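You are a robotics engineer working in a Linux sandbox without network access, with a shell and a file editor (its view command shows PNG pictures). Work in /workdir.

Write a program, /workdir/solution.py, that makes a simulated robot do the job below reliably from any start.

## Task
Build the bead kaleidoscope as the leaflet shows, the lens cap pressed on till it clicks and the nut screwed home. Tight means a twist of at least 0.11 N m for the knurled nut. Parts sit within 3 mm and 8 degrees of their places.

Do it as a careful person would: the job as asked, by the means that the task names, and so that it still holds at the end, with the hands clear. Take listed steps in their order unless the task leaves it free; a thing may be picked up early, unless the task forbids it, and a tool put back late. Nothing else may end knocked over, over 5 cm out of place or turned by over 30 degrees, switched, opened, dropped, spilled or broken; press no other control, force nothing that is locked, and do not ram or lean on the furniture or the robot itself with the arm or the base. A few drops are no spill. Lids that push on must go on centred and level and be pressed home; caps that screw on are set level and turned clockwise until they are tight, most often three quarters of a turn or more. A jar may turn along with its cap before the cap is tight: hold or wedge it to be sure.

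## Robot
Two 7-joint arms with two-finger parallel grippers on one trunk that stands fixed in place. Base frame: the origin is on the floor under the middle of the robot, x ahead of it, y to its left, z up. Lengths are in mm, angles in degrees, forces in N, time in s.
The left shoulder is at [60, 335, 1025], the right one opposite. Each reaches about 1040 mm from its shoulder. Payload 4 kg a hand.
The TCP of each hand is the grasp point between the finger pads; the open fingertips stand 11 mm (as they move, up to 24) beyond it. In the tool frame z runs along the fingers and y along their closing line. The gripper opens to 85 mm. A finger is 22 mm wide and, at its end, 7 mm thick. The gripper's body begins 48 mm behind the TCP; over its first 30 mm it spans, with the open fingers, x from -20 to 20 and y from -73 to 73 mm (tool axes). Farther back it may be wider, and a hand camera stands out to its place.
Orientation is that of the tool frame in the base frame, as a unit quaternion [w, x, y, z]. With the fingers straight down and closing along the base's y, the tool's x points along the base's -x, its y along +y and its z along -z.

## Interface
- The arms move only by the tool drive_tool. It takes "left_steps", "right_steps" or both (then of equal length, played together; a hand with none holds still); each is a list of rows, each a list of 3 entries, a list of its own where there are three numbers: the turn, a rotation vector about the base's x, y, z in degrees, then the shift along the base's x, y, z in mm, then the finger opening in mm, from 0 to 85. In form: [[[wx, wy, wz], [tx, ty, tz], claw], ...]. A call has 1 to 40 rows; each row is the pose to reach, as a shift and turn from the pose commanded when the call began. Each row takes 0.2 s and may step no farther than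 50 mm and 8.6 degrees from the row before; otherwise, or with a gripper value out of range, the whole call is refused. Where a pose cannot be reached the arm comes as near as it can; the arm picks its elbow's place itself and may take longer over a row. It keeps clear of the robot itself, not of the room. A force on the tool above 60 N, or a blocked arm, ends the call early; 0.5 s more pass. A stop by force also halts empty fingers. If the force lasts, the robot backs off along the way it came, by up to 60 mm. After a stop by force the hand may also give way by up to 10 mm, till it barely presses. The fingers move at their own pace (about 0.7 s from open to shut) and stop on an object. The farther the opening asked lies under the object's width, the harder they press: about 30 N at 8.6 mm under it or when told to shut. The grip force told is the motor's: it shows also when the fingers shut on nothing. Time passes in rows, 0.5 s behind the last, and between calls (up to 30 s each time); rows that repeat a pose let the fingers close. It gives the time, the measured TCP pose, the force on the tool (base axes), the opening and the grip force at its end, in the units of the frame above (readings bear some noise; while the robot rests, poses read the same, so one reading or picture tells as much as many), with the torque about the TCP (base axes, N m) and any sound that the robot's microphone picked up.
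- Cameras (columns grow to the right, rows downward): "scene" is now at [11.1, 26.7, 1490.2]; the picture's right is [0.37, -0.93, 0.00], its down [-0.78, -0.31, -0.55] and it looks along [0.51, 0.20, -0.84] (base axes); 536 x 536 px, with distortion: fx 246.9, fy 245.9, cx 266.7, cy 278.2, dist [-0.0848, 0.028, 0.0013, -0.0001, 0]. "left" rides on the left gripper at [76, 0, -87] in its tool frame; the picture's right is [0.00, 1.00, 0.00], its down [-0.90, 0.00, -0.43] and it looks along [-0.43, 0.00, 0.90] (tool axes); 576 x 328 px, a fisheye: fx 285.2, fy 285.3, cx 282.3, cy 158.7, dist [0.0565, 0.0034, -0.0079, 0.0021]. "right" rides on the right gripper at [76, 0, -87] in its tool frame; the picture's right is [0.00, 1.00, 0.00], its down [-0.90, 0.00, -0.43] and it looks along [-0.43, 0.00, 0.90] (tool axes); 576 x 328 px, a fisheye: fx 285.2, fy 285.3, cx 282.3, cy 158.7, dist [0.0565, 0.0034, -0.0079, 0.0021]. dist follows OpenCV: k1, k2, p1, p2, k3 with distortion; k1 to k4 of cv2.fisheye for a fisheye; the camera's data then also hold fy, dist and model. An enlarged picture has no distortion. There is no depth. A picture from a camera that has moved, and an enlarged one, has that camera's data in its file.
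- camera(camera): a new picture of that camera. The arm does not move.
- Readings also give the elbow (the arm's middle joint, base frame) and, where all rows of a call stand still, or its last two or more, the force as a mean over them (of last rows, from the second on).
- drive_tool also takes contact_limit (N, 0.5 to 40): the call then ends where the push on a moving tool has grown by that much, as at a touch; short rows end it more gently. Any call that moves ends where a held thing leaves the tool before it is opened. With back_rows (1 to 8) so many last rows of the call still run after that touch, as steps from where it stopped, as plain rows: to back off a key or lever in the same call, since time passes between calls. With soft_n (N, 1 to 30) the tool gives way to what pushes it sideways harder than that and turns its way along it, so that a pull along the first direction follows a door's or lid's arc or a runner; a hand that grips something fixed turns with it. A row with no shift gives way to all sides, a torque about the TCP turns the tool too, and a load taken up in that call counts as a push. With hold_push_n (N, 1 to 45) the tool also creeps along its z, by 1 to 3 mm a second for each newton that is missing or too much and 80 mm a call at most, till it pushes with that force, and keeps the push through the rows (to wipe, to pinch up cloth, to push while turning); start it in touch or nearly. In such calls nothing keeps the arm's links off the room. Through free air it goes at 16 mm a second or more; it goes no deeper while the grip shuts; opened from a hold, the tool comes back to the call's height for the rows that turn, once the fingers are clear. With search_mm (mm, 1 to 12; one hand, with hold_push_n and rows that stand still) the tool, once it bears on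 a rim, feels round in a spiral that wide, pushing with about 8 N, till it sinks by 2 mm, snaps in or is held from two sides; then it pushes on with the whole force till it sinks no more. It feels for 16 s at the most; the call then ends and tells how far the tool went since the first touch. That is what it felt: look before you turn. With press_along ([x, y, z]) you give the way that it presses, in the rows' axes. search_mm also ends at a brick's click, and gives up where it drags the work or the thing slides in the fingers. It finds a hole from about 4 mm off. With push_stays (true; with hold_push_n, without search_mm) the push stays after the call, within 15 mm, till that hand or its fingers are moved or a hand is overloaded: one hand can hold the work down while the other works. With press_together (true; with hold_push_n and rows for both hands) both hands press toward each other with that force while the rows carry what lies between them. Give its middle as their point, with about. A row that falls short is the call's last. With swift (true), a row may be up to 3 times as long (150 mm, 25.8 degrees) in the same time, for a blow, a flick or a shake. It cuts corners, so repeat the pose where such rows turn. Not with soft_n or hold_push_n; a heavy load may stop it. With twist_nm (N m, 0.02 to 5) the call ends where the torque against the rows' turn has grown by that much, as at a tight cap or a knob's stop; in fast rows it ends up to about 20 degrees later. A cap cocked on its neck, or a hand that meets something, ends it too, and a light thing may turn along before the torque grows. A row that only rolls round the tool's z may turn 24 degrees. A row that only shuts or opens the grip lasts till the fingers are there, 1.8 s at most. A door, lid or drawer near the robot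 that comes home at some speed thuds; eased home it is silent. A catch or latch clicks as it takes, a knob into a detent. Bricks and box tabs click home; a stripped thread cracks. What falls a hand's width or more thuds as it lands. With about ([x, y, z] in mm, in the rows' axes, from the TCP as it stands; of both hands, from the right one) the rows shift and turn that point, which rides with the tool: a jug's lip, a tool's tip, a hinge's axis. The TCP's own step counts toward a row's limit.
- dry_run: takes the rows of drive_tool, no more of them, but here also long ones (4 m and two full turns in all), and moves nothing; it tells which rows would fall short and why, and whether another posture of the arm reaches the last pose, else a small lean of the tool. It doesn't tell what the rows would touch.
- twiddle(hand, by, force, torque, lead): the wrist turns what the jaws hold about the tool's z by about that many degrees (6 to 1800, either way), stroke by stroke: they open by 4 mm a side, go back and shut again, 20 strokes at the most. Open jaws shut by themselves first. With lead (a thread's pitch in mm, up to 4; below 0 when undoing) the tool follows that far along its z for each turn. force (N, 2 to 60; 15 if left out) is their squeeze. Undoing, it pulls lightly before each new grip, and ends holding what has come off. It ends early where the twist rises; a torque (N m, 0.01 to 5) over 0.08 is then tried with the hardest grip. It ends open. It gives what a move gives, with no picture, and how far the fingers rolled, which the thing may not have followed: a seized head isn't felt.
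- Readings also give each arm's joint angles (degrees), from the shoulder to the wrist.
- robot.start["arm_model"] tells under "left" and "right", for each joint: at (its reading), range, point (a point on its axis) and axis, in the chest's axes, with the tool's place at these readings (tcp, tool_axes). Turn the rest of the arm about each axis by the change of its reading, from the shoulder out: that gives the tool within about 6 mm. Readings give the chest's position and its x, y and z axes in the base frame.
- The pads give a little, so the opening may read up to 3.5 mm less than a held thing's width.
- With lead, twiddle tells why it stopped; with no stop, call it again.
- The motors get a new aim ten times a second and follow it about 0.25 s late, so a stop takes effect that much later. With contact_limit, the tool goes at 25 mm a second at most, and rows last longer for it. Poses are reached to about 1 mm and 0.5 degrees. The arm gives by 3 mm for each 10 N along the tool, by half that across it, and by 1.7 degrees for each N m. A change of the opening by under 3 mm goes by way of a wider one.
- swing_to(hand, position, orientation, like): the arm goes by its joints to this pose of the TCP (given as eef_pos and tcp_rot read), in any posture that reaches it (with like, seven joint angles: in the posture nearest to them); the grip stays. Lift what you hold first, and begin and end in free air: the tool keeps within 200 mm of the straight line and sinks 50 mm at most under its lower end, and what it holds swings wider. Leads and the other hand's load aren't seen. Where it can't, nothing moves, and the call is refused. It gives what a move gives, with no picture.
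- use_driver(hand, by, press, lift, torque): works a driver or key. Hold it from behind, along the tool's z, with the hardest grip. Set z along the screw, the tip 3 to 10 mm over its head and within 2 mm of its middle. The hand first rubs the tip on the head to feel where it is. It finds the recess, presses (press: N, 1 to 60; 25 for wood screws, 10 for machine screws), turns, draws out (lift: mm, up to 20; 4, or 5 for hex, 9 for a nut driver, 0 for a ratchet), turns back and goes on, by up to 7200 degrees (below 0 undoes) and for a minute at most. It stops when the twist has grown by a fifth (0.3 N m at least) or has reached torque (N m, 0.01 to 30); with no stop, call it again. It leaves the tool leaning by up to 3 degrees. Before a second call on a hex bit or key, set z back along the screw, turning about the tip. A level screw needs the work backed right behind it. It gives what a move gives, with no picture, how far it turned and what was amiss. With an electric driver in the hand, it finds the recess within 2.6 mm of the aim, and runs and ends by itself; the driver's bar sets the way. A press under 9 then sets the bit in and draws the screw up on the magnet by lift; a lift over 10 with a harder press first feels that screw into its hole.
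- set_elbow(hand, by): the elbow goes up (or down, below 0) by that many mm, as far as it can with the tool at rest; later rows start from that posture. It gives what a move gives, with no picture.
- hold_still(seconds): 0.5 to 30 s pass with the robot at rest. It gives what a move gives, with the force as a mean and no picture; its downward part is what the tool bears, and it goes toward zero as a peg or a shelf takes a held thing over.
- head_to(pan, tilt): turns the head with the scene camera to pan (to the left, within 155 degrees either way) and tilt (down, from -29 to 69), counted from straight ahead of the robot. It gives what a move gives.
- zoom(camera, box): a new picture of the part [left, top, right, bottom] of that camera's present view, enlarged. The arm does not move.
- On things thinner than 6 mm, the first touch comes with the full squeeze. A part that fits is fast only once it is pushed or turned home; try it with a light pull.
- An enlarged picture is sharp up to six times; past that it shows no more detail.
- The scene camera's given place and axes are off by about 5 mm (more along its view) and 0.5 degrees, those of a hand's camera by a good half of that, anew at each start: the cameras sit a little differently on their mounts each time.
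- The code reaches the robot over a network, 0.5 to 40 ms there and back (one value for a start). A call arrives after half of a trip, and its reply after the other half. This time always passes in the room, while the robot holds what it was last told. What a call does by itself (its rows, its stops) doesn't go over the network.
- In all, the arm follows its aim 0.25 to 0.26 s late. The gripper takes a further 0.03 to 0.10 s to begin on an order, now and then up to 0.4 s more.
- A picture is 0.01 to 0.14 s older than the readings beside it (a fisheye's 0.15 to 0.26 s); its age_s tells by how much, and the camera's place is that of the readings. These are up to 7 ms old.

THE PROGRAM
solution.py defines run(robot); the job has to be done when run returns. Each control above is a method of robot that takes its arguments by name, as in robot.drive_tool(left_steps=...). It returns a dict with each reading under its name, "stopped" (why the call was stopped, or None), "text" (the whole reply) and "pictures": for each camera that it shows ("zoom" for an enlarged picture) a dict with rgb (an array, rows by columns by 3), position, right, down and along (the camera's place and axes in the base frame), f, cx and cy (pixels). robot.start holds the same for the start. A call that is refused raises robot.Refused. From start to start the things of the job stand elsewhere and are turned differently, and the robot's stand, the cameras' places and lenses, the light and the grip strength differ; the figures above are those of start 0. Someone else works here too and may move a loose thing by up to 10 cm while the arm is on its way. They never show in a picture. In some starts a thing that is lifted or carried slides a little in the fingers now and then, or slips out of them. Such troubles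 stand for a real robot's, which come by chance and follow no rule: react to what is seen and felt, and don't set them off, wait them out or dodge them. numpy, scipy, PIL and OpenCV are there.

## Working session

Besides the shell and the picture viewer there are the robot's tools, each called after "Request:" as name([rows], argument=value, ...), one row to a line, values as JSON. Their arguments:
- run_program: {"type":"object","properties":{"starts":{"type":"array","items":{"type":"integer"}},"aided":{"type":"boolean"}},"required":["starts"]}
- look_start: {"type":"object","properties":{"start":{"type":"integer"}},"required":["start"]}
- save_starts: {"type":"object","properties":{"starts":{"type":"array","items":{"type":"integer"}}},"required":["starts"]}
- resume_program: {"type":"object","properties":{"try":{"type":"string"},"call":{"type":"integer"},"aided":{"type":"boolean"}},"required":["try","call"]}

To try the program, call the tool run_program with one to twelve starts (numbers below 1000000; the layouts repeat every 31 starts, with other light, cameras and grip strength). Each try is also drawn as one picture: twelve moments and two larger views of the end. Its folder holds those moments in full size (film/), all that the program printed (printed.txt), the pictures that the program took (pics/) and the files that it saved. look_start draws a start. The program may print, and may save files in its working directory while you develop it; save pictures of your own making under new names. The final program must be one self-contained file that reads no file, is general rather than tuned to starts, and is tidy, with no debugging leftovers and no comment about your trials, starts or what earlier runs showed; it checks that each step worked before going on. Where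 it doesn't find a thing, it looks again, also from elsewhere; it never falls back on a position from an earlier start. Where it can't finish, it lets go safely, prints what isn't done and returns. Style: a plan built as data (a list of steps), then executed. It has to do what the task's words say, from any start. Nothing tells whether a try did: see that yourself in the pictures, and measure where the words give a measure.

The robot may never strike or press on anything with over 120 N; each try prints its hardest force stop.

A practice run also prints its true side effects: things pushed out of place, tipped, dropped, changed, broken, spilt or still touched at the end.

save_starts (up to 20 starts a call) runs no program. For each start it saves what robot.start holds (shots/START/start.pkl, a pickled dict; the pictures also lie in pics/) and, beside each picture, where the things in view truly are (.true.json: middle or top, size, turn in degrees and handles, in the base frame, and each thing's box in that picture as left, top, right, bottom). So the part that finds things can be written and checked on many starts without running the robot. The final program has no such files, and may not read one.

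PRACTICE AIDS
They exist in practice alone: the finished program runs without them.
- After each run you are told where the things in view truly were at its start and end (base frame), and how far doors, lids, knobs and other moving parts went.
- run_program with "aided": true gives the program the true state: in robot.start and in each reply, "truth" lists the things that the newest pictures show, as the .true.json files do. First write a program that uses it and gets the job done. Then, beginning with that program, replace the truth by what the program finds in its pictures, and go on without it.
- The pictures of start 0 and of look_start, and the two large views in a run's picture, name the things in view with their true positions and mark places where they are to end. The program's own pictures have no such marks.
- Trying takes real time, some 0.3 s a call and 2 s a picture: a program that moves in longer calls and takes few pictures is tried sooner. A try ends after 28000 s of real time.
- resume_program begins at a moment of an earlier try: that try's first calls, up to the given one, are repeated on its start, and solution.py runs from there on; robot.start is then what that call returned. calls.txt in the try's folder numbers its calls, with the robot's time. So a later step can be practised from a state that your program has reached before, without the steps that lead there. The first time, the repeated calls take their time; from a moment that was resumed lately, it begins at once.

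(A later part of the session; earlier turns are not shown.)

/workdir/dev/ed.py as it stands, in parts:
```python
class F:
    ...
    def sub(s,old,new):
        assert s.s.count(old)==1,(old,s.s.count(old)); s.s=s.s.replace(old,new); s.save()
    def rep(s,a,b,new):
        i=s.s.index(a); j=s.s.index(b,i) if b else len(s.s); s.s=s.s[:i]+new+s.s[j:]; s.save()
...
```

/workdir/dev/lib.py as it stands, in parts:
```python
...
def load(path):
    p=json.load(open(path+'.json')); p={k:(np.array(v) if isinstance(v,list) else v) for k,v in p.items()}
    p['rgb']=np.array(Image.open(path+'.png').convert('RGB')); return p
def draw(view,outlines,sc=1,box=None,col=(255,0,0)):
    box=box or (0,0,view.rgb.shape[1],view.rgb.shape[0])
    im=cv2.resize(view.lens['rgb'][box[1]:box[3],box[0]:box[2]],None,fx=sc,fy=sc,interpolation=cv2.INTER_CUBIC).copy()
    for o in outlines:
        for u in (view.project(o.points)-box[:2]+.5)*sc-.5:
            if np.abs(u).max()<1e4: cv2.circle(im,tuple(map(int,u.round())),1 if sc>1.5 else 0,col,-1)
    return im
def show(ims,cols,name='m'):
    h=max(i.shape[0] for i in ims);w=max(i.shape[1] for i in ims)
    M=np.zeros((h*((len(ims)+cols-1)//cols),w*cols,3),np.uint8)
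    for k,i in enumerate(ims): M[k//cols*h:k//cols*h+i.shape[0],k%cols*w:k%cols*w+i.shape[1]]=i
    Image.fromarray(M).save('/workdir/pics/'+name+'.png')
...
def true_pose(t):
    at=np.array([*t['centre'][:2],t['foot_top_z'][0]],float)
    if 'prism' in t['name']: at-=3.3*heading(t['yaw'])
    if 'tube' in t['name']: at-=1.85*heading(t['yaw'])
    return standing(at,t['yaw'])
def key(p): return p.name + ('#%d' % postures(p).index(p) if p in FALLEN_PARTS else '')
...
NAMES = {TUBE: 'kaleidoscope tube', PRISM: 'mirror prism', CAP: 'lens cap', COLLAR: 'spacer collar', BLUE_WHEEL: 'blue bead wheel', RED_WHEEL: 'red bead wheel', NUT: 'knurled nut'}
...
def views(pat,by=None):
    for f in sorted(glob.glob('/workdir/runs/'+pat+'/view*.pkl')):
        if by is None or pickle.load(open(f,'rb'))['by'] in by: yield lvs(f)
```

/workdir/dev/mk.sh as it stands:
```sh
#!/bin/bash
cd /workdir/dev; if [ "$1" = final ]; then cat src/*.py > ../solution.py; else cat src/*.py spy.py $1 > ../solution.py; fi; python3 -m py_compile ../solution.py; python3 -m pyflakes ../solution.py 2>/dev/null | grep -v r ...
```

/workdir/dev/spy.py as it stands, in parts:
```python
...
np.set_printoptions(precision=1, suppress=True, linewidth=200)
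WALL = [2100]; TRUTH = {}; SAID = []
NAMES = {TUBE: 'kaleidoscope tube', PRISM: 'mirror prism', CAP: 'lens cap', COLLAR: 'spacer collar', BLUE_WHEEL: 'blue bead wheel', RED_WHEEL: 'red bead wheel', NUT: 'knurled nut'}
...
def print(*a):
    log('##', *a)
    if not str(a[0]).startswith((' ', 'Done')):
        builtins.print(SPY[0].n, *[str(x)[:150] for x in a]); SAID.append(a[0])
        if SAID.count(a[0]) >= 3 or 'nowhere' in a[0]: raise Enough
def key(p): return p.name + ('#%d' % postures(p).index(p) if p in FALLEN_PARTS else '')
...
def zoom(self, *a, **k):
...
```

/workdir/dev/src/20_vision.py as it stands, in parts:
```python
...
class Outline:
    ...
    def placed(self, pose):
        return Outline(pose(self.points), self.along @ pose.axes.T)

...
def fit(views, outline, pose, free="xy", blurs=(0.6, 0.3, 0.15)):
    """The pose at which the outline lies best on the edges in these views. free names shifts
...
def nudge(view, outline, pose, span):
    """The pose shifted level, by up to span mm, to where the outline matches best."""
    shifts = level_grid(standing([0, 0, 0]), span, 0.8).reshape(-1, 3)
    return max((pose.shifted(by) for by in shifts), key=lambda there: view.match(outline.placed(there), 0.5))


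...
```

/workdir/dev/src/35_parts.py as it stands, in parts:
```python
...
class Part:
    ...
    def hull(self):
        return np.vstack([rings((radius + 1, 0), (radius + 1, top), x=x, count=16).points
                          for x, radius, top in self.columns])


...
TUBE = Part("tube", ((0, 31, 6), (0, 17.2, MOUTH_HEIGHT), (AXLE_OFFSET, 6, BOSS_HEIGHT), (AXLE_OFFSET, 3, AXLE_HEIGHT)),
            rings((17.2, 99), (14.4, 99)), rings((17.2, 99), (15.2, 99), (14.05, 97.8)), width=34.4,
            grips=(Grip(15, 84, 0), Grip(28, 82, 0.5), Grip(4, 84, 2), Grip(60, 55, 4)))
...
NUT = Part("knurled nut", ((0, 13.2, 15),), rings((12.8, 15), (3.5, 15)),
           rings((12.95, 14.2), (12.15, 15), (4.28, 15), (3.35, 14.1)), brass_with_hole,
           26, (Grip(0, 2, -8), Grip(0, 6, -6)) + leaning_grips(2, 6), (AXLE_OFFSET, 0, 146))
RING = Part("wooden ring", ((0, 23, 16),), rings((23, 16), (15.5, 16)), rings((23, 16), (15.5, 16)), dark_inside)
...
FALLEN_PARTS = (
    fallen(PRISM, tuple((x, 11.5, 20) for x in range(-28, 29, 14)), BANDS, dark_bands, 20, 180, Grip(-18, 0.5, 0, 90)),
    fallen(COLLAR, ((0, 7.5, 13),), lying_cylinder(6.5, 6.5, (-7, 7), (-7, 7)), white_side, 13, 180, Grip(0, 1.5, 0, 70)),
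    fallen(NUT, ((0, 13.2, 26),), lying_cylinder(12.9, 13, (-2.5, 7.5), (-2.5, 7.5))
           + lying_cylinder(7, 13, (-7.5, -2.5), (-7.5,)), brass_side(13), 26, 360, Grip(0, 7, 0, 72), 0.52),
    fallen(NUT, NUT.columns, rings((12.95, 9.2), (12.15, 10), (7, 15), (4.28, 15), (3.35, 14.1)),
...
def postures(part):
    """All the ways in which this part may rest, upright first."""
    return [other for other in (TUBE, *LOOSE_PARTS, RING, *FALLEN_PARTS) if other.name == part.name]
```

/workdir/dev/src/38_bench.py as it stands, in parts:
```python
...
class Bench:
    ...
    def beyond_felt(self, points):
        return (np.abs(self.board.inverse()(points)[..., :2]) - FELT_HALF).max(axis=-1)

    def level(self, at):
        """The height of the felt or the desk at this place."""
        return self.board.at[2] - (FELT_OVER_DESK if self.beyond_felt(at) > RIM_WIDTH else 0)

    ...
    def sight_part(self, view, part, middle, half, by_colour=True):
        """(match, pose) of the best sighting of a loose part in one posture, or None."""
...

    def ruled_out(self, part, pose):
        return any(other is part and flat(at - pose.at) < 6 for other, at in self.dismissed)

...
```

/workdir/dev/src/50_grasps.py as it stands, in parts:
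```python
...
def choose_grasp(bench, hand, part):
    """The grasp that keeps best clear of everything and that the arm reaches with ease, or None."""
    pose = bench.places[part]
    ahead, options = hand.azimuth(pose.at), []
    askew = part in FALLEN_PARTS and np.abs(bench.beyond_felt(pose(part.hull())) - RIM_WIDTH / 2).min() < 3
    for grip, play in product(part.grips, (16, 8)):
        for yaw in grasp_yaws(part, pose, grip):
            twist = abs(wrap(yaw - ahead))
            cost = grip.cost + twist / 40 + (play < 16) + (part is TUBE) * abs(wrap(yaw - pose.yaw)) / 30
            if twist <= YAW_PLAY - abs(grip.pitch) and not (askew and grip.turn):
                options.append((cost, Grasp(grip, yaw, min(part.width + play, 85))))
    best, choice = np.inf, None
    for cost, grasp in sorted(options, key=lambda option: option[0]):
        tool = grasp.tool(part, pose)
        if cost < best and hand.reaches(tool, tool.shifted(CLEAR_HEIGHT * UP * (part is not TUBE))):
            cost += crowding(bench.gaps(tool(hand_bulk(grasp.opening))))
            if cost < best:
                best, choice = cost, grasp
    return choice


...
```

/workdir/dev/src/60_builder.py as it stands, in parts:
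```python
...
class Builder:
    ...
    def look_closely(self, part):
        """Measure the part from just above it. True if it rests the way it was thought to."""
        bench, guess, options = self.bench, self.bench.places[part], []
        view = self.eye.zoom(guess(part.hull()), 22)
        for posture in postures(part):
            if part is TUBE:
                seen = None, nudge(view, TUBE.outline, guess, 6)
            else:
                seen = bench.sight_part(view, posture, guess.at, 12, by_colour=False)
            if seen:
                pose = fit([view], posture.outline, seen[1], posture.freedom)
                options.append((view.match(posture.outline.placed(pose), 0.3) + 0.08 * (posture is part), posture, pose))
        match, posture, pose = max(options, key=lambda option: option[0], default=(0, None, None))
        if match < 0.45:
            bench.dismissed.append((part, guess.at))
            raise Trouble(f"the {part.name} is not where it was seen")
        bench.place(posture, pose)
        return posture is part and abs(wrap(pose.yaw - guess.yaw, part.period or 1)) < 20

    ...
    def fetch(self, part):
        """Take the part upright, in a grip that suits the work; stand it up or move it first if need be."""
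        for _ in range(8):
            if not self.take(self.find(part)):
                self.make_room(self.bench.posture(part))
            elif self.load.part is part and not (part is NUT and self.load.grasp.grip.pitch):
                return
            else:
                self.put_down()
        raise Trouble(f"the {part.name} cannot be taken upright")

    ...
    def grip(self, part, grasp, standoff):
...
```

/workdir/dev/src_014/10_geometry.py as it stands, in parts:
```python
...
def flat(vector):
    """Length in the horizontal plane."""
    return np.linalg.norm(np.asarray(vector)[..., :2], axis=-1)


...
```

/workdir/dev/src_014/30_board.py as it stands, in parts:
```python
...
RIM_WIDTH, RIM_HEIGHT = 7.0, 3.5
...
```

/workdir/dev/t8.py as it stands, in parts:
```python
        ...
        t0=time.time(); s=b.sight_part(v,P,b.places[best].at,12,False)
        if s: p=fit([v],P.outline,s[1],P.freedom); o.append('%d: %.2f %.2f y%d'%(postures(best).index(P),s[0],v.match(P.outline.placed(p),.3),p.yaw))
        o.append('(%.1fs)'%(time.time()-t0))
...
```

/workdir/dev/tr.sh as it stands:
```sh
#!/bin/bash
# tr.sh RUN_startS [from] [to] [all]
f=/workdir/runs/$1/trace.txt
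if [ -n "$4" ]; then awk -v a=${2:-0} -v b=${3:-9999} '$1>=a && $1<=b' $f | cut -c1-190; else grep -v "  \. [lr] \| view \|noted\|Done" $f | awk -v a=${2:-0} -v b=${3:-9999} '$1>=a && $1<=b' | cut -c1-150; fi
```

View /workdir/pics/m.png

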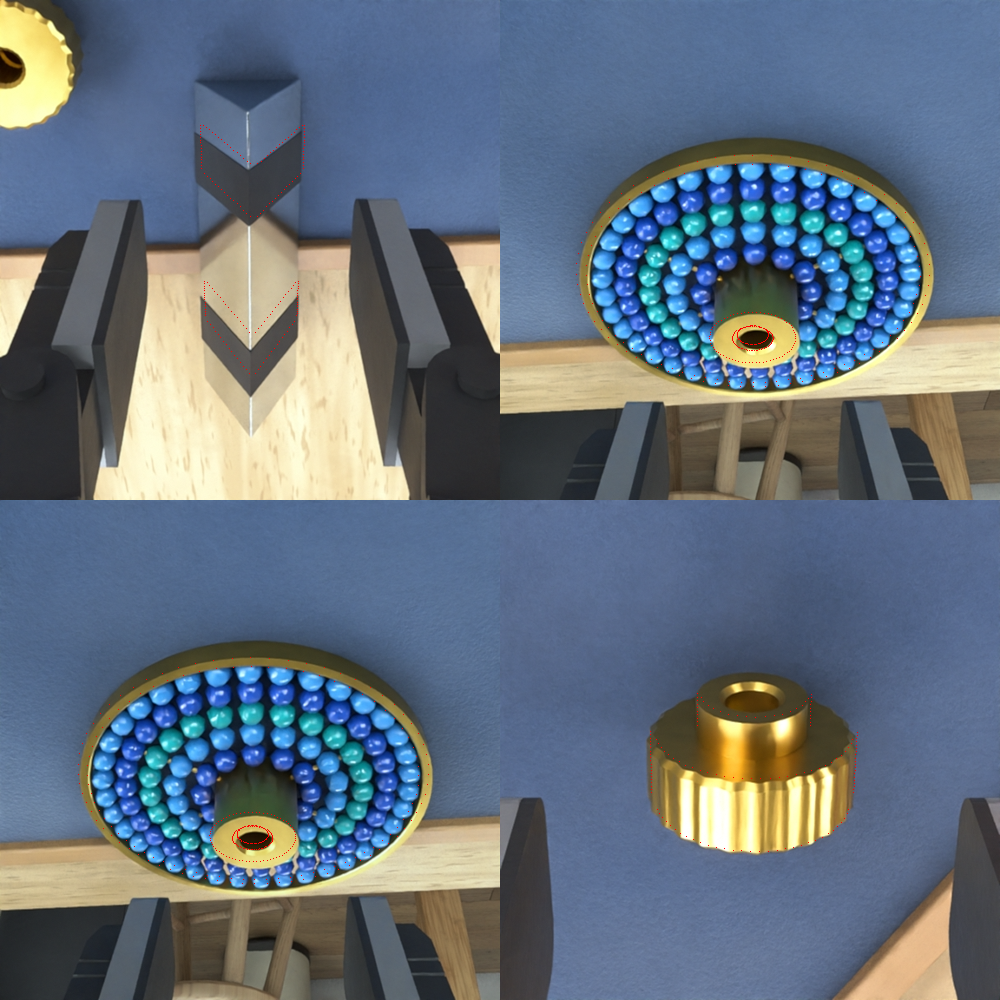

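```bash
cd /workdir/dev && cat > e.py <<'E'
from ed import F
b=F('src/38_bench.py')
b.sub('''    def level(self, at):''','''    def touches_rim(self, part, pose):
        return np.abs(self.beyond_felt(pose(part.hull())) - RIM_WIDTH / 2).min() < 3

    def level(self, at):''')
b.sub('''    def ruled_out(self''','''    def measure_part(self, view, part):
        """(match, posture, pose) that best explains a close view of a part whose place is roughly known."""
        guess, options = self.places[part], []
        starts = [(0.08, part, nudge(view, part.outline, guess, 6))]
        for posture in postures(part) if part is not TUBE else ():
            seen = self.sight_part(view, posture, guess.at, 12, by_colour=False)
            if seen:
                starts.append((0.05 * (posture is part), posture, seen[1]))
        for credit, posture, pose in starts:
            pose = fit([view], posture.outline, pose, posture.freedom)
            match = view.match(posture.outline.placed(pose), 0.3)
            if self.touches_rim(posture, pose) and match < 0.6:
                leaning = fit([view], posture.outline, pose, posture.freedom + "zab", (1.0, 0.6, 0.3))
                options.append((view.match(posture.outline.placed(leaning), 0.3) + credit - 0.1, posture, leaning))
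            options.append((match + credit, posture, pose))
        return max(options, key=lambda option: option[0])

    def ruled_out(self''')
g=F('src/50_grasps.py')
g.sub("part in FALLEN_PARTS and np.abs(bench.beyond_felt(pose(part.hull())) - RIM_WIDTH / 2).min() < 3","part in FALLEN_PARTS and bench.touches_rim(part, pose)")
u=F('src/60_builder.py')
u.rep('''        bench, guess, options = self.bench, self.bench.places[part], []
        view = self.eye.zoom(guess(part.hull()), 22)''','''        if match < 0.45:''','''        bench, guess = self.bench, self.bench.places[part]
        match, posture, pose = bench.measure_part(self.eye.zoom(guess(part.hull()), 22), part)
''')
u.sub('''            elif self.load.part is part and not (part is NUT and self.load.grasp.grip.pitch):
                return
''','''            elif (self.load.part is part and (self.hand.pose * self.load.pose).tilt < 2
                  and not (part is NUT and self.load.grasp.grip.pitch)):
                return
''')
E
python3 e.py && cat > t10.py <<'E'
from lib import *
ims=[]
for run in sys.argv[1:]:
  for v in views(run,['look_closely']):
    b=v.bench; best=min(b.places,key=lambda p:flat(b.places[p].at-v.tcp([0,0,25])) + 50*(p in (RING,)))
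    t=v.truth[NAMES[postures(best)[0]]]; t0=time.time()
    m,P,p=b.measure_part(v,best)
    print(run[-6:],v.call,key(best),'->',key(P),'%.2f'%m,(p.at-true_pose(t).at).round(1),'yaw %d/%d'%(p.yaw,b.places[best].yaw),'tilt %.1f'%p.tilt,t['tilt'],'%.1fs'%(time.time()-t0))
E
python3 t10.py '016_start*' '015_start*' 014_start6
```

```text
start* 17 knurled nut -> knurled nut 0.93 [ 1.  -0.4  1.5] yaw 0/0 tilt 0.0 0 0.6s
start* 33 knurled nut#1 -> knurled nut#1 0.88 [-3.2  1.4  5.5] yaw -13/167 tilt 0.0 90 0.4s
start* 37 knurled nut#1 -> knurled nut#1 0.88 [-3.4  1.3  5.5] yaw -14/-13 tilt 0.0 90 0.4s
start* 55 knurled nut -> knurled nut#2 0.77 [1.  0.7 1.5] yaw 0/0 tilt 0.0 180 0.4s
start* 60 knurled nut#2 -> knurled nut#2 0.91 [-1.1 -1.5  1.5] yaw 0/0 tilt 0.0 180 0.6s
start* 76 knurled nut#1 -> knurled nut#1 0.83 [ 1.4 -0.9  6.5] yaw -11/-13 tilt 0.0 90 0.4s
start* 94 knurled nut -> knurled nut 0.93 [0.6 0.6 1.5] yaw 0/0 tilt 0.0 0 0.4s
start* 109 mirror prism -> mirror prism 1.02 [0.8 1.6 1.5] yaw 36/36 tilt 0.0 0 0.4s
start* 125 mirror prism#1 -> mirror prism#1 1.03 [ 0.9  0.2 11.5] yaw 166/166 tilt 0.0 90 0.5s
start* 140 mirror prism#1 -> mirror prism#1 1.01 [ 1.4  1.  11.5] yaw 15/15 tilt 0.0 90 0.4s
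start* 156 mirror prism -> mirror prism 1.05 [ 0.1 -0.4  1.5] yaw 47/47 tilt 0.0 180 0.4s
start* 21 mirror prism#1 -> mirror prism#1 0.92 [ 1.2 -0.8 15.4] yaw 131/131 tilt 3.4 94 0.5s
start* 17 knurled nut -> knurled nut 0.97 [-0.2 -0.1  0.1] yaw 0/0 tilt 0.0 0 0.6s
start* 35 knurled nut#1 -> knurled nut#1 0.86 [0.3 0.3 5.1] yaw 171/173 tilt 0.0 90 0.5s
start* 52 knurled nut#1 -> knurled nut#1 0.79 [ 0.5 -0.5  5.1] yaw 178/177 tilt 0.0 90 0.4s
start* 70 knurled nut -> knurled nut#2 0.77 [ 0.6 -0.1  0.1] yaw 0/0 tilt 0.0 180 0.6s
start* 74 knurled nut#2 -> knurled nut#2 0.94 [ 0.2 -0.5  0.1] yaw 0/0 tilt 0.0 180 0.6s
start* 90 knurled nut#1 -> knurled nut#1 0.74 [0.3 0.9 4.1] yaw -8/-6 tilt 0.0 90 0.5s
start* 108 knurled nut -> knurled nut 0.97 [0.3 0.2 0.1] yaw 0/0 tilt 0.0 0 0.5s
start* 17 blue wheel -> blue wheel 0.06 [ 56.3 -39.5   0.9] yaw 0/0 tilt 0.0 0 0.2s
start* 25 blue wheel -> blue wheel 0.98 [ 0.6 -1.   0.9] yaw 0/0 tilt 0.0 0 0.2s
start* 43 blue wheel -> blue wheel#1 0.99 [ 0.5 -0.8  0.9] yaw 0/0 tilt 0.0 180 0.2s
start* 47 blue wheel#1 -> blue wheel#1 1.07 [ 0.5 -0.7  0.9] yaw 0/0 tilt 0.0 180 0.2s
start* 63 blue wheel -> blue wheel 0.80 [-1.3 -0.1  1.9] yaw 0/0 tilt 0.0 3 0.2s
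start* 72 blue wheel -> blue wheel 0.75 [-1.7 -0.6  1.9] yaw 0/0 tilt 0.0 3 0.2s
start* 17 spacer collar -> spacer collar 0.75 [-0.2  1.2  1.4] yaw 0/0 tilt 0.0 0 0.3s
start* 33 spacer collar#1 -> spacer collar#1 1.03 [ 0.7 -0.3  4.4] yaw 165/166 tilt 0.0 90 0.3s
start* 49 spacer collar -> spacer collar 0.09 [-63.3 -30.3   1.4] yaw 0/0 tilt 0.0 180 0.2s
start* 56 spacer collar -> spacer collar 1.04 [0.6 0.3 1.4] yaw 0/0 tilt 0.0 180 0.2s
start* 73 knurled nut -> knurled nut 0.92 [ 0.5 -0.8  1.4] yaw 0/0 tilt 0.0 0 0.4s
start* 21 knurled nut -> knurled nut 0.93 [0.5 0.6 0.1] yaw 0/0 tilt 0.0 0 0.4s
start* 36 knurled nut -> knurled nut 0.95 [0.5 0.9 0.1] yaw 0/0 tilt 0.0 0 0.4s
start* 51 knurled nut -> knurled nut 0.11 [40.2 34.   0.1] yaw 0/0 tilt 0.0 0 0.3s
start* 58 knurled nut -> knurled nut 0.94 [0.8 0.1 0.1] yaw 0/0 tilt 0.0 0 0.4s
start* 73 knurled nut -> knurled nut 0.94 [0.8 0.7 0.1] yaw -9/-9 tilt 0.0 0 0.4s
start* 88 knurled nut -> knurled nut 0.95 [1.  0.6 0.1] yaw 0/0 tilt 0.0 0 0.4s
start* 103 knurled nut -> knurled nut 0.93 [-0.   0.9  0.1] yaw 0/0 tilt 0.0 0 0.5s
start* 118 knurled nut -> knurled nut 0.95 [ 0.2 -0.   0.1] yaw 0/0 tilt 0.0 0 0.5s
start* 133 knurled nut -> knurled nut 0.93 [0.1 0.9 0.1] yaw 1/1 tilt 0.0 0 0.6s
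start* 148 knurled nut -> knurled nut 0.95 [0.3 1.  0.1] yaw 0/0 tilt 0.0 0 0.5s
start* 163 knurled nut -> knurled nut 0.95 [0.2 0.9 0.1] yaw 1/1 tilt 0.0 0 0.5s
start* 179 knurled nut -> knurled nut 0.93 [0.5 0.6 0.1] yaw 0/0 tilt 0.0 0 0.5s
start* 194 knurled nut -> knurled nut 0.96 [0.6 0.5 0.1] yaw 0/0 tilt 0.0 0 0.5s
start* 209 knurled nut -> knurled nut 0.95 [0.6 0.8 0.1] yaw 0/0 tilt 0.0 0 0.5s
start* 224 knurled nut -> knurled nut 0.95 [-0.1  0.5  0.1] yaw 0/0 tilt 0.0 0 0.4s
start* 17 lens cap -> lens cap 1.03 [-1.1 -0.6 -0.6] yaw 0/0 tilt 0.0 0 0.3s
start* 33 lens cap -> lens cap 0.15 [-101.2  -14.9   -0.6] yaw 0/0 tilt 0.0 180 0.2s
start* 43 lens cap -> lens cap#2 0.92 [-0.   0.2 -0.6] yaw 0/0 tilt 0.0 180 0.3s
start* 48 lens cap#2 -> lens cap#2 1.00 [-0.3  1.6 -0.6] yaw 0/0 tilt 0.0 180 0.4s
start* 64 lens cap#1 -> lens cap#1 0.32 [109.   49.3   0.4] yaw 31/31 tilt 0.0 90 0.3s
start* 71 lens cap#1 -> lens cap#1 0.80 [-1.9  0.4  0.4] yaw 171/171 tilt 0.0 90 0.4s
start* 89 lens cap -> lens cap 1.00 [ 0.8  0.5 -0.6] yaw 0/0 tilt 0.0 0 0.3s
start* 17 blue wheel -> blue wheel 0.96 [-0.5  0.3  1. ] yaw 0/0 tilt 0.0 0 0.2s
start* 32 blue wheel -> blue wheel 0.97 [0.7 0.3 1. ] yaw 0/0 tilt 0.0 0 0.2s
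start6 17 tube -> tube 0.94 [-0.4  0.3  1.4] yaw 148/148 tilt 0.0 0 0.1s
start6 34 mirror prism -> mirror prism 1.06 [ 1.  -0.1  1.4] yaw 111/112 tilt 0.0 0 0.4s
start6 53 lens cap -> lens cap 1.01 [0.5 0.8 1.4] yaw 0/0 tilt 0.0 0 0.3s
start6 85 spacer collar -> spacer collar 1.05 [0.8 0.3 1.4] yaw 0/0 tilt 0.0 0 0.2s
start6 104 blue wheel -> blue wheel 0.95 [ 0.1 -0.3  1.4] yaw 0/0 tilt 0.0 0 0.2s
start6 135 red wheel -> red wheel 1.01 [0.5 0.4 1.4] yaw 0/0 tilt 0.0 0 0.2s
start6 156 knurled nut -> knurled nut 0.96 [1.2 1.2 1.4] yaw 0/0 tilt 0.0 0 0.3s
start6 172 knurled nut -> knurled nut 0.83 [0.6 0.2 1.4] yaw 0/0 tilt 0.0 180 0.3s
```

```bash
cd /workdir/dev && cat > t11.py <<'E'
from lib import *
ims=[]
for run,calls in (('014_start6',(172,)),('016_start0',(55,33)),('016_start5',(70,))):
  for v in views(run,['look_closely']):
    if v.call not in calls: continue
    b=v.bench; best=min(b.places,key=lambda p:flat(b.places[p].at-v.tcp([0,0,25])) + 50*(p in (TUBE,RING)))
    o=[];O=[]
    for P in postures(best):
        s=b.sight_part(v,P,b.places[best].at,12,False)
        if s: p=fit([v],P.outline,s[1],P.freedom); o.append('%d: %.2f %.2f y%d'%(postures(best).index(P),s[0],v.match(P.outline.placed(p),.3),p.yaw)); O.append(P.outline.placed(p))
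        p=fit([v],P.outline,nudge(v,P.outline,b.places[best],6),P.freedom); o.append('n%d %.2f'%(postures(best).index(P),v.match(P.outline.placed(p),.3)))
    print(run,v.call,*o)
    ims.append(draw(v,O[-1:],sc=500/v.rgb.shape[0]))
show(ims,2)
E
python3 t11.py
```

```text
014_start6 172 0: 0.94 0.75 y0 n0 0.75 n1 0.26 2: 0.74 0.78 y0 n2 0.78
016_start0 33 n0 0.28 1: 0.86 0.83 y-13 n1 0.79 n2 0.22
016_start0 55 0: 0.71 0.55 y0 n0 0.53 1: 0.54 0.40 y37 n1 0.34 2: 0.75 0.77 y0 n2 0.77
016_start5 70 0: 0.70 0.59 y0 n0 0.63 1: 0.58 0.47 y-17 n1 0.46 2: 0.79 0.77 y0 n2 0.77
```

View /workdir/pics/m.png

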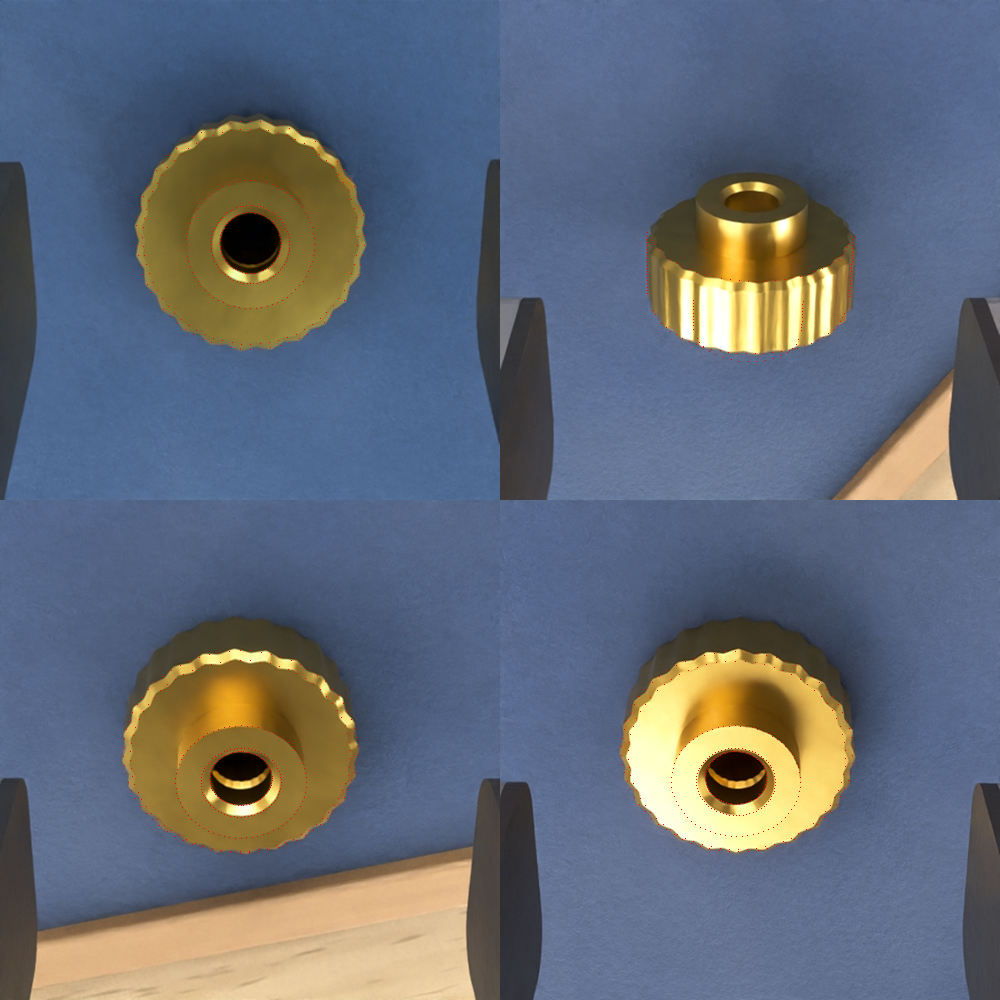

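```bash
cd /workdir/dev && sed -i "s/if SAID.count(a\[0\]) >= 3 or 'nowhere' in a\[0\]: raise Enough/if SAID.count(a[0]) >= 3 or sum('nowhere' in s for s in SAID) > 1: raise Enough/; s/WALL = \[2100\]/WALL = [2700]/" spy.py && ./mk.sh
```

```text
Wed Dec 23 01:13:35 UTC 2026
```

Request:
run_program(starts=[9,10,11,13,14,17,19,7], aided=true)

```text
start 9: the program ran to its end; ended at 502 s after 257 calls; force stops 0; side effects: none; picture: runs/017_start9/film.png
truly, at the start (base frame, mm): kaleidoscope tube middle [737.0, 187.0, 817.0], turned -28.0 degrees; mirror prism middle [452.0, 425.0, 778.0], turned 130.0 degrees; spacer collar middle [561.0, 210.0, 737.0], turned -122.0 degrees; blue bead wheel middle [811.0, 251.0, 747.0], turned -46.0 degrees; red bead wheel middle [624.0, 282.0, 747.0], turned -56.0 degrees; lens cap middle [578.0, 528.0, 745.0], turned -85.0 degrees; knurled nut middle [687.0, 450.0, 746.0], turned 116.0 degrees; blue bead board middle [643.0, 346.0, 742.0], turned -46.0 degrees; kaleidoscope leaflet middle [790.0, 607.0, 863.0], turned -39.0 degrees
truly, at the end (base frame, mm): kaleidoscope tube middle [591.0, 362.0, 817.0], turned 37.0 degrees; mirror prism middle [587.0, 364.0, 798.0], turned 125.0 degrees; spacer collar middle [612.0, 378.0, 844.0], turned -124.0 degrees; blue bead wheel middle [612.0, 378.0, 859.0], turned 7.0 degrees; red bead wheel middle [612.0, 378.0, 876.0], turned -13.0 degrees; lens cap middle [590.0, 361.0, 836.0], turned -8.0 degrees; knurled nut middle [612.0, 378.0, 893.0], turned -98.0 degrees; blue bead board middle [643.0, 346.0, 742.0], turned -46.0 degrees
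twist 0.16 wall 1452

start 10: the program ran to its end; ended at 640 s after 367 calls; force stops 0; side effects: none; picture: runs/017_start10/film.png
truly, at the start (base frame, mm): kaleidoscope tube middle [598.0, 266.0, 817.0], turned 152.0 degrees; mirror prism middle [482.0, 389.0, 778.0], turned 40.0 degrees; spacer collar middle [495.0, 317.0, 746.0], turned 107.0 degrees; blue bead wheel middle [843.0, 215.0, 747.0], turned -167.0 degrees; red bead wheel middle [680.0, 167.0, 747.0], turned -100.0 degrees; lens cap middle [430.0, 484.0, 736.0], turned -1.0 degrees; knurled nut middle [751.0, 256.0, 746.0], turned 69.0 degrees; blue bead board middle [661.0, 309.0, 742.0], turned -46.0 degrees
truly, at the end (base frame, mm): kaleidoscope tube middle [608.0, 294.0, 817.0], turned 33.0 degrees; mirror prism middle [607.0, 295.0, 798.0], turned 64.0 degrees; spacer collar middle [630.0, 309.0, 844.0], turned 101.0 degrees; blue bead wheel middle [629.0, 309.0, 859.0], turned -126.0 degrees; red bead wheel middle [629.0, 308.0, 876.0], turned -46.0 degrees; lens cap middle [606.0, 293.0, 836.0], turned 48.0 degrees; knurled nut middle [630.0, 309.0, 893.0], turned 71.0 degrees; blue bead board middle [661.0, 309.0, 742.0], turned -46.0 degrees
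192 start the knurled nut on its thread: the fingers met something on their way down to the knurled nut
twist 0.17 wall 1891

start 11: the program ran to its end; ended at 597 s after 333 calls; force stops 0; side effects: none; picture: runs/017_start11/film.png
truly, at the start (base frame, mm): kaleidoscope tube middle [693.0, 402.0, 817.0], turned -47.0 degrees; mirror prism middle [484.0, 459.0, 778.0], turned 85.0 degrees; spacer collar middle [639.0, 292.0, 746.0], turned 81.0 degrees; blue bead wheel middle [718.0, 143.0, 747.0], turned -64.0 degrees; red bead wheel middle [590.0, 353.0, 747.0], turned 128.0 degrees; lens cap middle [743.0, 335.0, 745.0], turned -180.0 degrees; knurled nut middle [812.0, 122.0, 746.0], turned -150.0 degrees; blue bead board middle [672.0, 312.0, 742.0], turned -46.0 degrees
truly, at the end (base frame, mm): kaleidoscope tube middle [629.0, 251.0, 817.0], turned 30.0 degrees; mirror prism middle [625.0, 254.0, 798.0], turned 118.0 degrees; spacer collar middle [652.0, 264.0, 844.0], turned 121.0 degrees; blue bead wheel middle [652.0, 264.0, 859.0], turned -56.0 degrees; red bead wheel middle [652.0, 265.0, 876.0], turned 158.0 degrees; lens cap middle [628.0, 251.0, 836.0], turned -150.0 degrees; knurled nut middle [652.0, 265.0, 893.0], turned -139.0 degrees; blue bead board middle [672.0, 312.0, 742.0], turned -46.0 degrees
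150 start the knurled nut on its thread: the fingers did not close on the knurled nut
twist 0.17 wall 1765

start 13: the program ran to its end; ended at 501 s after 247 calls; force stops 0; side effects: none; picture: runs/017_start13/film.png
truly, at the start (base frame, mm): kaleidoscope tube middle [369.0, 514.0, 808.0], turned 81.0 degrees; mirror prism middle [653.0, 462.0, 778.0], turned 25.0 degrees; spacer collar middle [599.0, 375.0, 746.0], turned -30.0 degrees; blue bead wheel middle [800.0, 261.0, 747.0], turned -126.0 degrees; red bead wheel middle [675.0, 217.0, 747.0], turned 107.0 degrees; lens cap middle [514.0, 316.0, 745.0], turned 141.0 degrees; knurled nut middle [588.0, 425.0, 746.0], turned 75.0 degrees; blue bead board middle [646.0, 330.0, 742.0], turned -44.0 degrees; kaleidoscope leaflet middle [845.0, 568.0, 863.0], turned -32.0 degrees
truly, at the end (base frame, mm): kaleidoscope tube middle [506.0, 464.0, 817.0], turned 46.0 degrees; mirror prism middle [506.0, 466.0, 798.0], turned 75.0 degrees; spacer collar middle [525.0, 484.0, 844.0], turned 7.0 degrees; blue bead wheel middle [525.0, 483.0, 859.0], turned -68.0 degrees; red bead wheel middle [524.0, 483.0, 876.0], turned 163.0 degrees; lens cap middle [505.0, 463.0, 836.0], turned 154.0 degrees; knurled nut middle [525.0, 483.0, 893.0], turned 37.0 degrees; blue bead board middle [646.0, 330.0, 742.0], turned -44.0 degrees
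57 set the lens cap on the tube: the fingers did not close on the lens cap
twist 0.19 wall 1421

start 14: the program ran to its end; ended at 542 s after 256 calls; force stops 0; side effects: none; picture: runs/017_start14/film.png
truly, at the start (base frame, mm): kaleidoscope tube middle [685.0, 277.0, 817.0], turned 155.0 degrees; mirror prism middle [440.0, 379.0, 778.0], turned 18.0 degrees; spacer collar middle [753.0, 363.0, 746.0], turned 73.0 degrees; blue bead wheel middle [851.0, 218.0, 747.0], turned -43.0 degrees; red bead wheel middle [747.0, 139.0, 747.0], turned -137.0 degrees; lens cap middle [676.0, 428.0, 745.0], turned -56.0 degrees; knurled nut middle [665.0, 363.0, 746.0], turned -146.0 degrees; blue bead board middle [678.0, 304.0, 742.0], turned -43.0 degrees
truly, at the end (base frame, mm): kaleidoscope tube middle [636.0, 242.0, 817.0], turned 18.0 degrees; mirror prism middle [635.0, 246.0, 798.0], turned 109.0 degrees; spacer collar middle [662.0, 250.0, 844.0], turned 88.0 degrees; blue bead wheel middle [662.0, 250.0, 859.0], turned -12.0 degrees; red bead wheel middle [662.0, 250.0, 876.0], turned -129.0 degrees; lens cap middle [635.0, 241.0, 836.0], turned -60.0 degrees; knurled nut middle [658.0, 357.0, 749.0], turned -138.0 degrees; blue bead board middle [678.0, 304.0, 742.0], turned -43.0 degrees; kaleidoscope leaflet middle [868.0, 530.0, 863.0], turned -57.0 degrees
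76 set the lens cap on the tube: the lens cap is not where it was seen
177 start the knurled nut on its thread: the left hand did not get through (stopped in row 7 (left hand): the held thing left the tool; the commanded pose
187 start the knurled nut on its thread: the knurled nut is not where it was seen
196 start the knurled nut on its thread: the knurled nut is not where it was seen
248 start the knurled nut on its thread: the knurled nut is nowhere to be seen
256 start the knurled nut on its thread: the knurled nut is not where it was seen
ABORTED
twist 0.00 wall 1627

start 17: the program ran to its end; ended at 522 s after 269 calls; force stops 0; side effects: none; picture: runs/017_start17/film.png
truly, at the start (base frame, mm): kaleidoscope tube middle [561.0, 330.0, 817.0], turned 49.0 degrees; mirror prism middle [864.0, 237.0, 778.0], turned 141.0 degrees; spacer collar middle [541.0, 515.0, 746.0], turned 97.0 degrees; blue bead wheel middle [743.0, 136.0, 747.0], turned -170.0 degrees; red bead wheel middle [632.0, 269.0, 747.0], turned -48.0 degrees; lens cap middle [479.0, 398.0, 745.0], turned -148.0 degrees; knurled nut middle [772.0, 278.0, 746.0], turned -122.0 degrees
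truly, at the end (base frame, mm): kaleidoscope tube middle [594.0, 389.0, 817.0], turned 38.0 degrees; spacer collar middle [615.0, 405.0, 844.0], turned 148.0 degrees; blue bead wheel middle [615.0, 405.0, 859.0], turned -119.0 degrees; red bead wheel middle [615.0, 405.0, 876.0], turned 2.0 degrees; lens cap middle [593.0, 388.0, 836.0], turned -91.0 degrees; knurled nut middle [615.0, 405.0, 893.0], turned -64.0 degrees; blue bead board middle [662.0, 322.0, 742.0], turned -45.0 degrees
136 put the red wheel on the axle: the left hand did not get through (stopped in row 1 (left hand): the held thing left the tool; the commanded pose is no
twist 0.16 wall 1587

start 19: the program ran to its end; ended at 432 s after 211 calls; force stops 0; side effects: none; picture: runs/017_start19/film.png
truly, at the start (base frame, mm): kaleidoscope tube middle [680.0, 402.0, 817.0], turned 30.0 degrees; mirror prism middle [579.0, 378.0, 778.0], turned -179.0 degrees; spacer collar middle [543.0, 290.0, 746.0], turned -150.0 degrees; blue bead wheel middle [752.0, 124.0, 747.0], turned 99.0 degrees; red bead wheel middle [737.0, 313.0, 747.0], turned 125.0 degrees; lens cap middle [641.0, 267.0, 745.0], turned -52.0 degrees; knurled nut middle [518.0, 390.0, 746.0], turned 86.0 degrees; kaleidoscope leaflet middle [776.0, 592.0, 863.0], turned -44.0 degrees
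truly, at the end (base frame, mm): kaleidoscope tube middle [559.0, 474.0, 817.0], turned 43.0 degrees; mirror prism middle [558.0, 470.0, 798.0], turned -110.0 degrees; spacer collar middle [579.0, 492.0, 844.0], turned -146.0 degrees; blue bead wheel middle [579.0, 492.0, 859.0], turned 158.0 degrees; red bead wheel middle [578.0, 492.0, 876.0], turned 167.0 degrees; lens cap middle [558.0, 473.0, 836.0], turned 1.0 degrees; knurled nut middle [579.0, 492.0, 893.0], turned 121.0 degrees; blue bead board middle [672.0, 311.0, 742.0], turned -45.0 degrees
twist 0.20 wall 1329

start 7: the program ran to its end; ended at 512 s after 263 calls; force stops 0; side effects: none; picture: runs/017_start7/film.png
truly, at the start (base frame, mm): kaleidoscope tube middle [715.0, 393.0, 817.0], turned 99.0 degrees; mirror prism middle [453.0, 500.0, 769.0], turned 110.0 degrees; spacer collar middle [577.0, 421.0, 746.0], turned -11.0 degrees; blue bead wheel middle [853.0, 221.0, 747.0], turned 9.0 degrees; red bead wheel middle [764.0, 132.0, 747.0], turned -172.0 degrees; lens cap middle [635.0, 272.0, 745.0], turned -53.0 degrees; knurled nut middle [590.0, 364.0, 746.0], turned -83.0 degrees
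truly, at the end (base frame, mm): kaleidoscope tube middle [637.0, 244.0, 817.0], turned 30.0 degrees; mirror prism middle [636.0, 247.0, 798.0], turned 117.0 degrees; spacer collar middle [660.0, 258.0, 844.0], turned 2.0 degrees; blue bead wheel middle [660.0, 257.0, 859.0], turned 50.0 degrees; red bead wheel middle [660.0, 258.0, 876.0], turned -129.0 degrees; lens cap middle [636.0, 244.0, 836.0], turned -15.0 degrees; knurled nut middle [660.0, 258.0, 893.0], turned -47.0 degrees; blue bead board middle [672.0, 311.0, 742.0], turned -45.0 degrees
139 put the red wheel on the axle: the red wheel is not where it was seen
twist 0.19 wall 1561
```

```bash
cd /workdir/dev && ./tr.sh 017_start14 160 200; echo; ./tr.sh 017_start10 170 300;  cat > t12.py <<'E'
from lib import *
ims=[]
run=sys.argv[1]; calls=list(map(int,sys.argv[2].split(',')))
for v in views(run):
    if v.call not in calls: continue
    b=v.bench
    O=[p.outline.placed(x) for p,x in b.places.items()]
    if v.load: O.append(v.load[0].outline.placed(v.tcp*v.load[1]))
    print(v.call,v.by)
    ims.append(draw(v,O,sc=int(sys.argv[4] if len(sys.argv)>4 else 450)/v.rgb.shape[0]))
show(ims,int(sys.argv[3]))
E
python3 t12.py 017_start14 187,196,256,184 2
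```

```text
161  333  912 lowered True height 128.8 (([662., 250., 868.]), -129.0, 0) (([634.2, 241.4, 739. ]), 18.0, 0)
165  337  934 SEATED red wheel True [634.9 240.6 739.2] 19 (err, ([ 0.7, -0.8,  0.2]), 1, tilt, 0) (([662., 250., 868.]), -129.0, 0)
169  343  954 found knurled nut [666.2 361.8 739.2] 0 (err, ([ 0.2, -1.2,  0.2]), , tilt, 0)
172  351  978 close True knurled nut [666.1 362.3 739.2] 0 (err, ([ 0.1, -0.7,  0.2]), , tilt, 0)
176  357  986 TOOK knurled nut p0 l2 t0 y30 [ 0.2  0.  25.9] w 25.5
177  359  989 ## start the knurled nut on its thread: the left hand did not get through (stopped in row 7 (left hand): the held thing left the tool; t
180  363 1005 TUBE [634.6 240.6 739.2] 19 (err, ([ 0.4, -0.9,  0.2]), 1, tilt, 0)
184  368 1039 found knurled nut [655.  355.6 739.2] 0 (err, ([-3. , -1.4,  7.2]), , tilt, 43)
187  376 1065 ## start the knurled nut on its thread: the knurled nut is not where it was seen
191  382 1086 TUBE [634.9 240.6 739.2] 19 (err, ([ 0.6, -0.9,  0.2]), 1, tilt, 0)
193  384 1105 found knurled nut#2 [655.4 355.5 739.2] 0 (err, ([-2.6, -1.5,  7.2]), , tilt, 43)
196  396 1132 ## start the knurled nut on its thread: the knurled nut is not where it was seen
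200  402 1147 TUBE [635.8 240.8 739.2] 19 (err, ([ 1.5, -0.6,  0.2]), 1, tilt, 0)

171  337  956 found knurled nut [750.2 256.8 738.8] 0 (err, ([-0.8,  0.8, -0.2]), , tilt, 0)
174  345  979 close True knurled nut [750.4 256.5 738.8] 0 (err, ([-0.6,  0.5, -0.2]), , tilt, 0)
178  352  988 TOOK knurled nut p36 l2 t0 y40 [-10.8   0.   26.1] w 26.2
183  365 1013 PUT [543.6 455.  766.2]
186  370 1033 found knurled nut [549.1 457.2 738.8] 0 (err, ([-0.9,  0.2, -0.2]), , tilt, 0)
190  380 1062 close True knurled nut [549.7 456.6 738.8] 0 (err, ([-0.3, -0.4, -0.2]), , tilt, 0)
192  384 1065 ## start the knurled nut on its thread: the fingers met something on their way down to the knurled nut
196  389 1087 TUBE [604.4 293.9 738.8] 25 (err, ([ 0. , -0.3, -0.2]), 0, tilt, 0)
198  392 1104 found knurled nut [549.9 456.7 738.8] 0 (err, ([-0.1, -0.3, -0.2]), , tilt, 0)
201  401 1129 close True knurled nut [549.8 456.7 738.8] 0 (err, ([-0.2, -0.3, -0.2]), , tilt, 0)
205  407 1137 TOOK knurled nut p0 l2 t0 y10 [-0.5  0.  26.4] w 25.2
209  412 1157 load [-0.2 -0.2 26.4] moved [ 0.4 -0.2  0. ] [608.6 295.1 913.2] 15 (err, ([-0.4,  0.1,  0.2]), , tilt, 0)
209  412 1158 seat [630.8 306.1 738.8] match 0.89 [604.8 294.2 738.8] 25 (err, ([ 0.5, -0. , -0.2]), 0, tilt, 0)
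215  423 1191 load [-0.2 -0.1 26.4] moved [-0.   0.1  0. ] [607.9 294.5 913. ] 15 (err, ([-0.1,  0.5, -0. ]), , tilt, 0)
215  423 1191 seat [630.4 306.5 738.8] match 0.82 [604.4 294.5 738.8] 25 (err, ([ 0.1,  0.3, -0.2]), 0, tilt, 0)
220  431 1216 lowered True height 152.9 (([631., 307., 892.]), 60.0, 0) (([605.3, 294.2, 739. ]), 25.0, 0)
298  565 1687 twist 0.10666666666666667
184 overlook
187 look_closely
196 look_closely
256 look_closely
```

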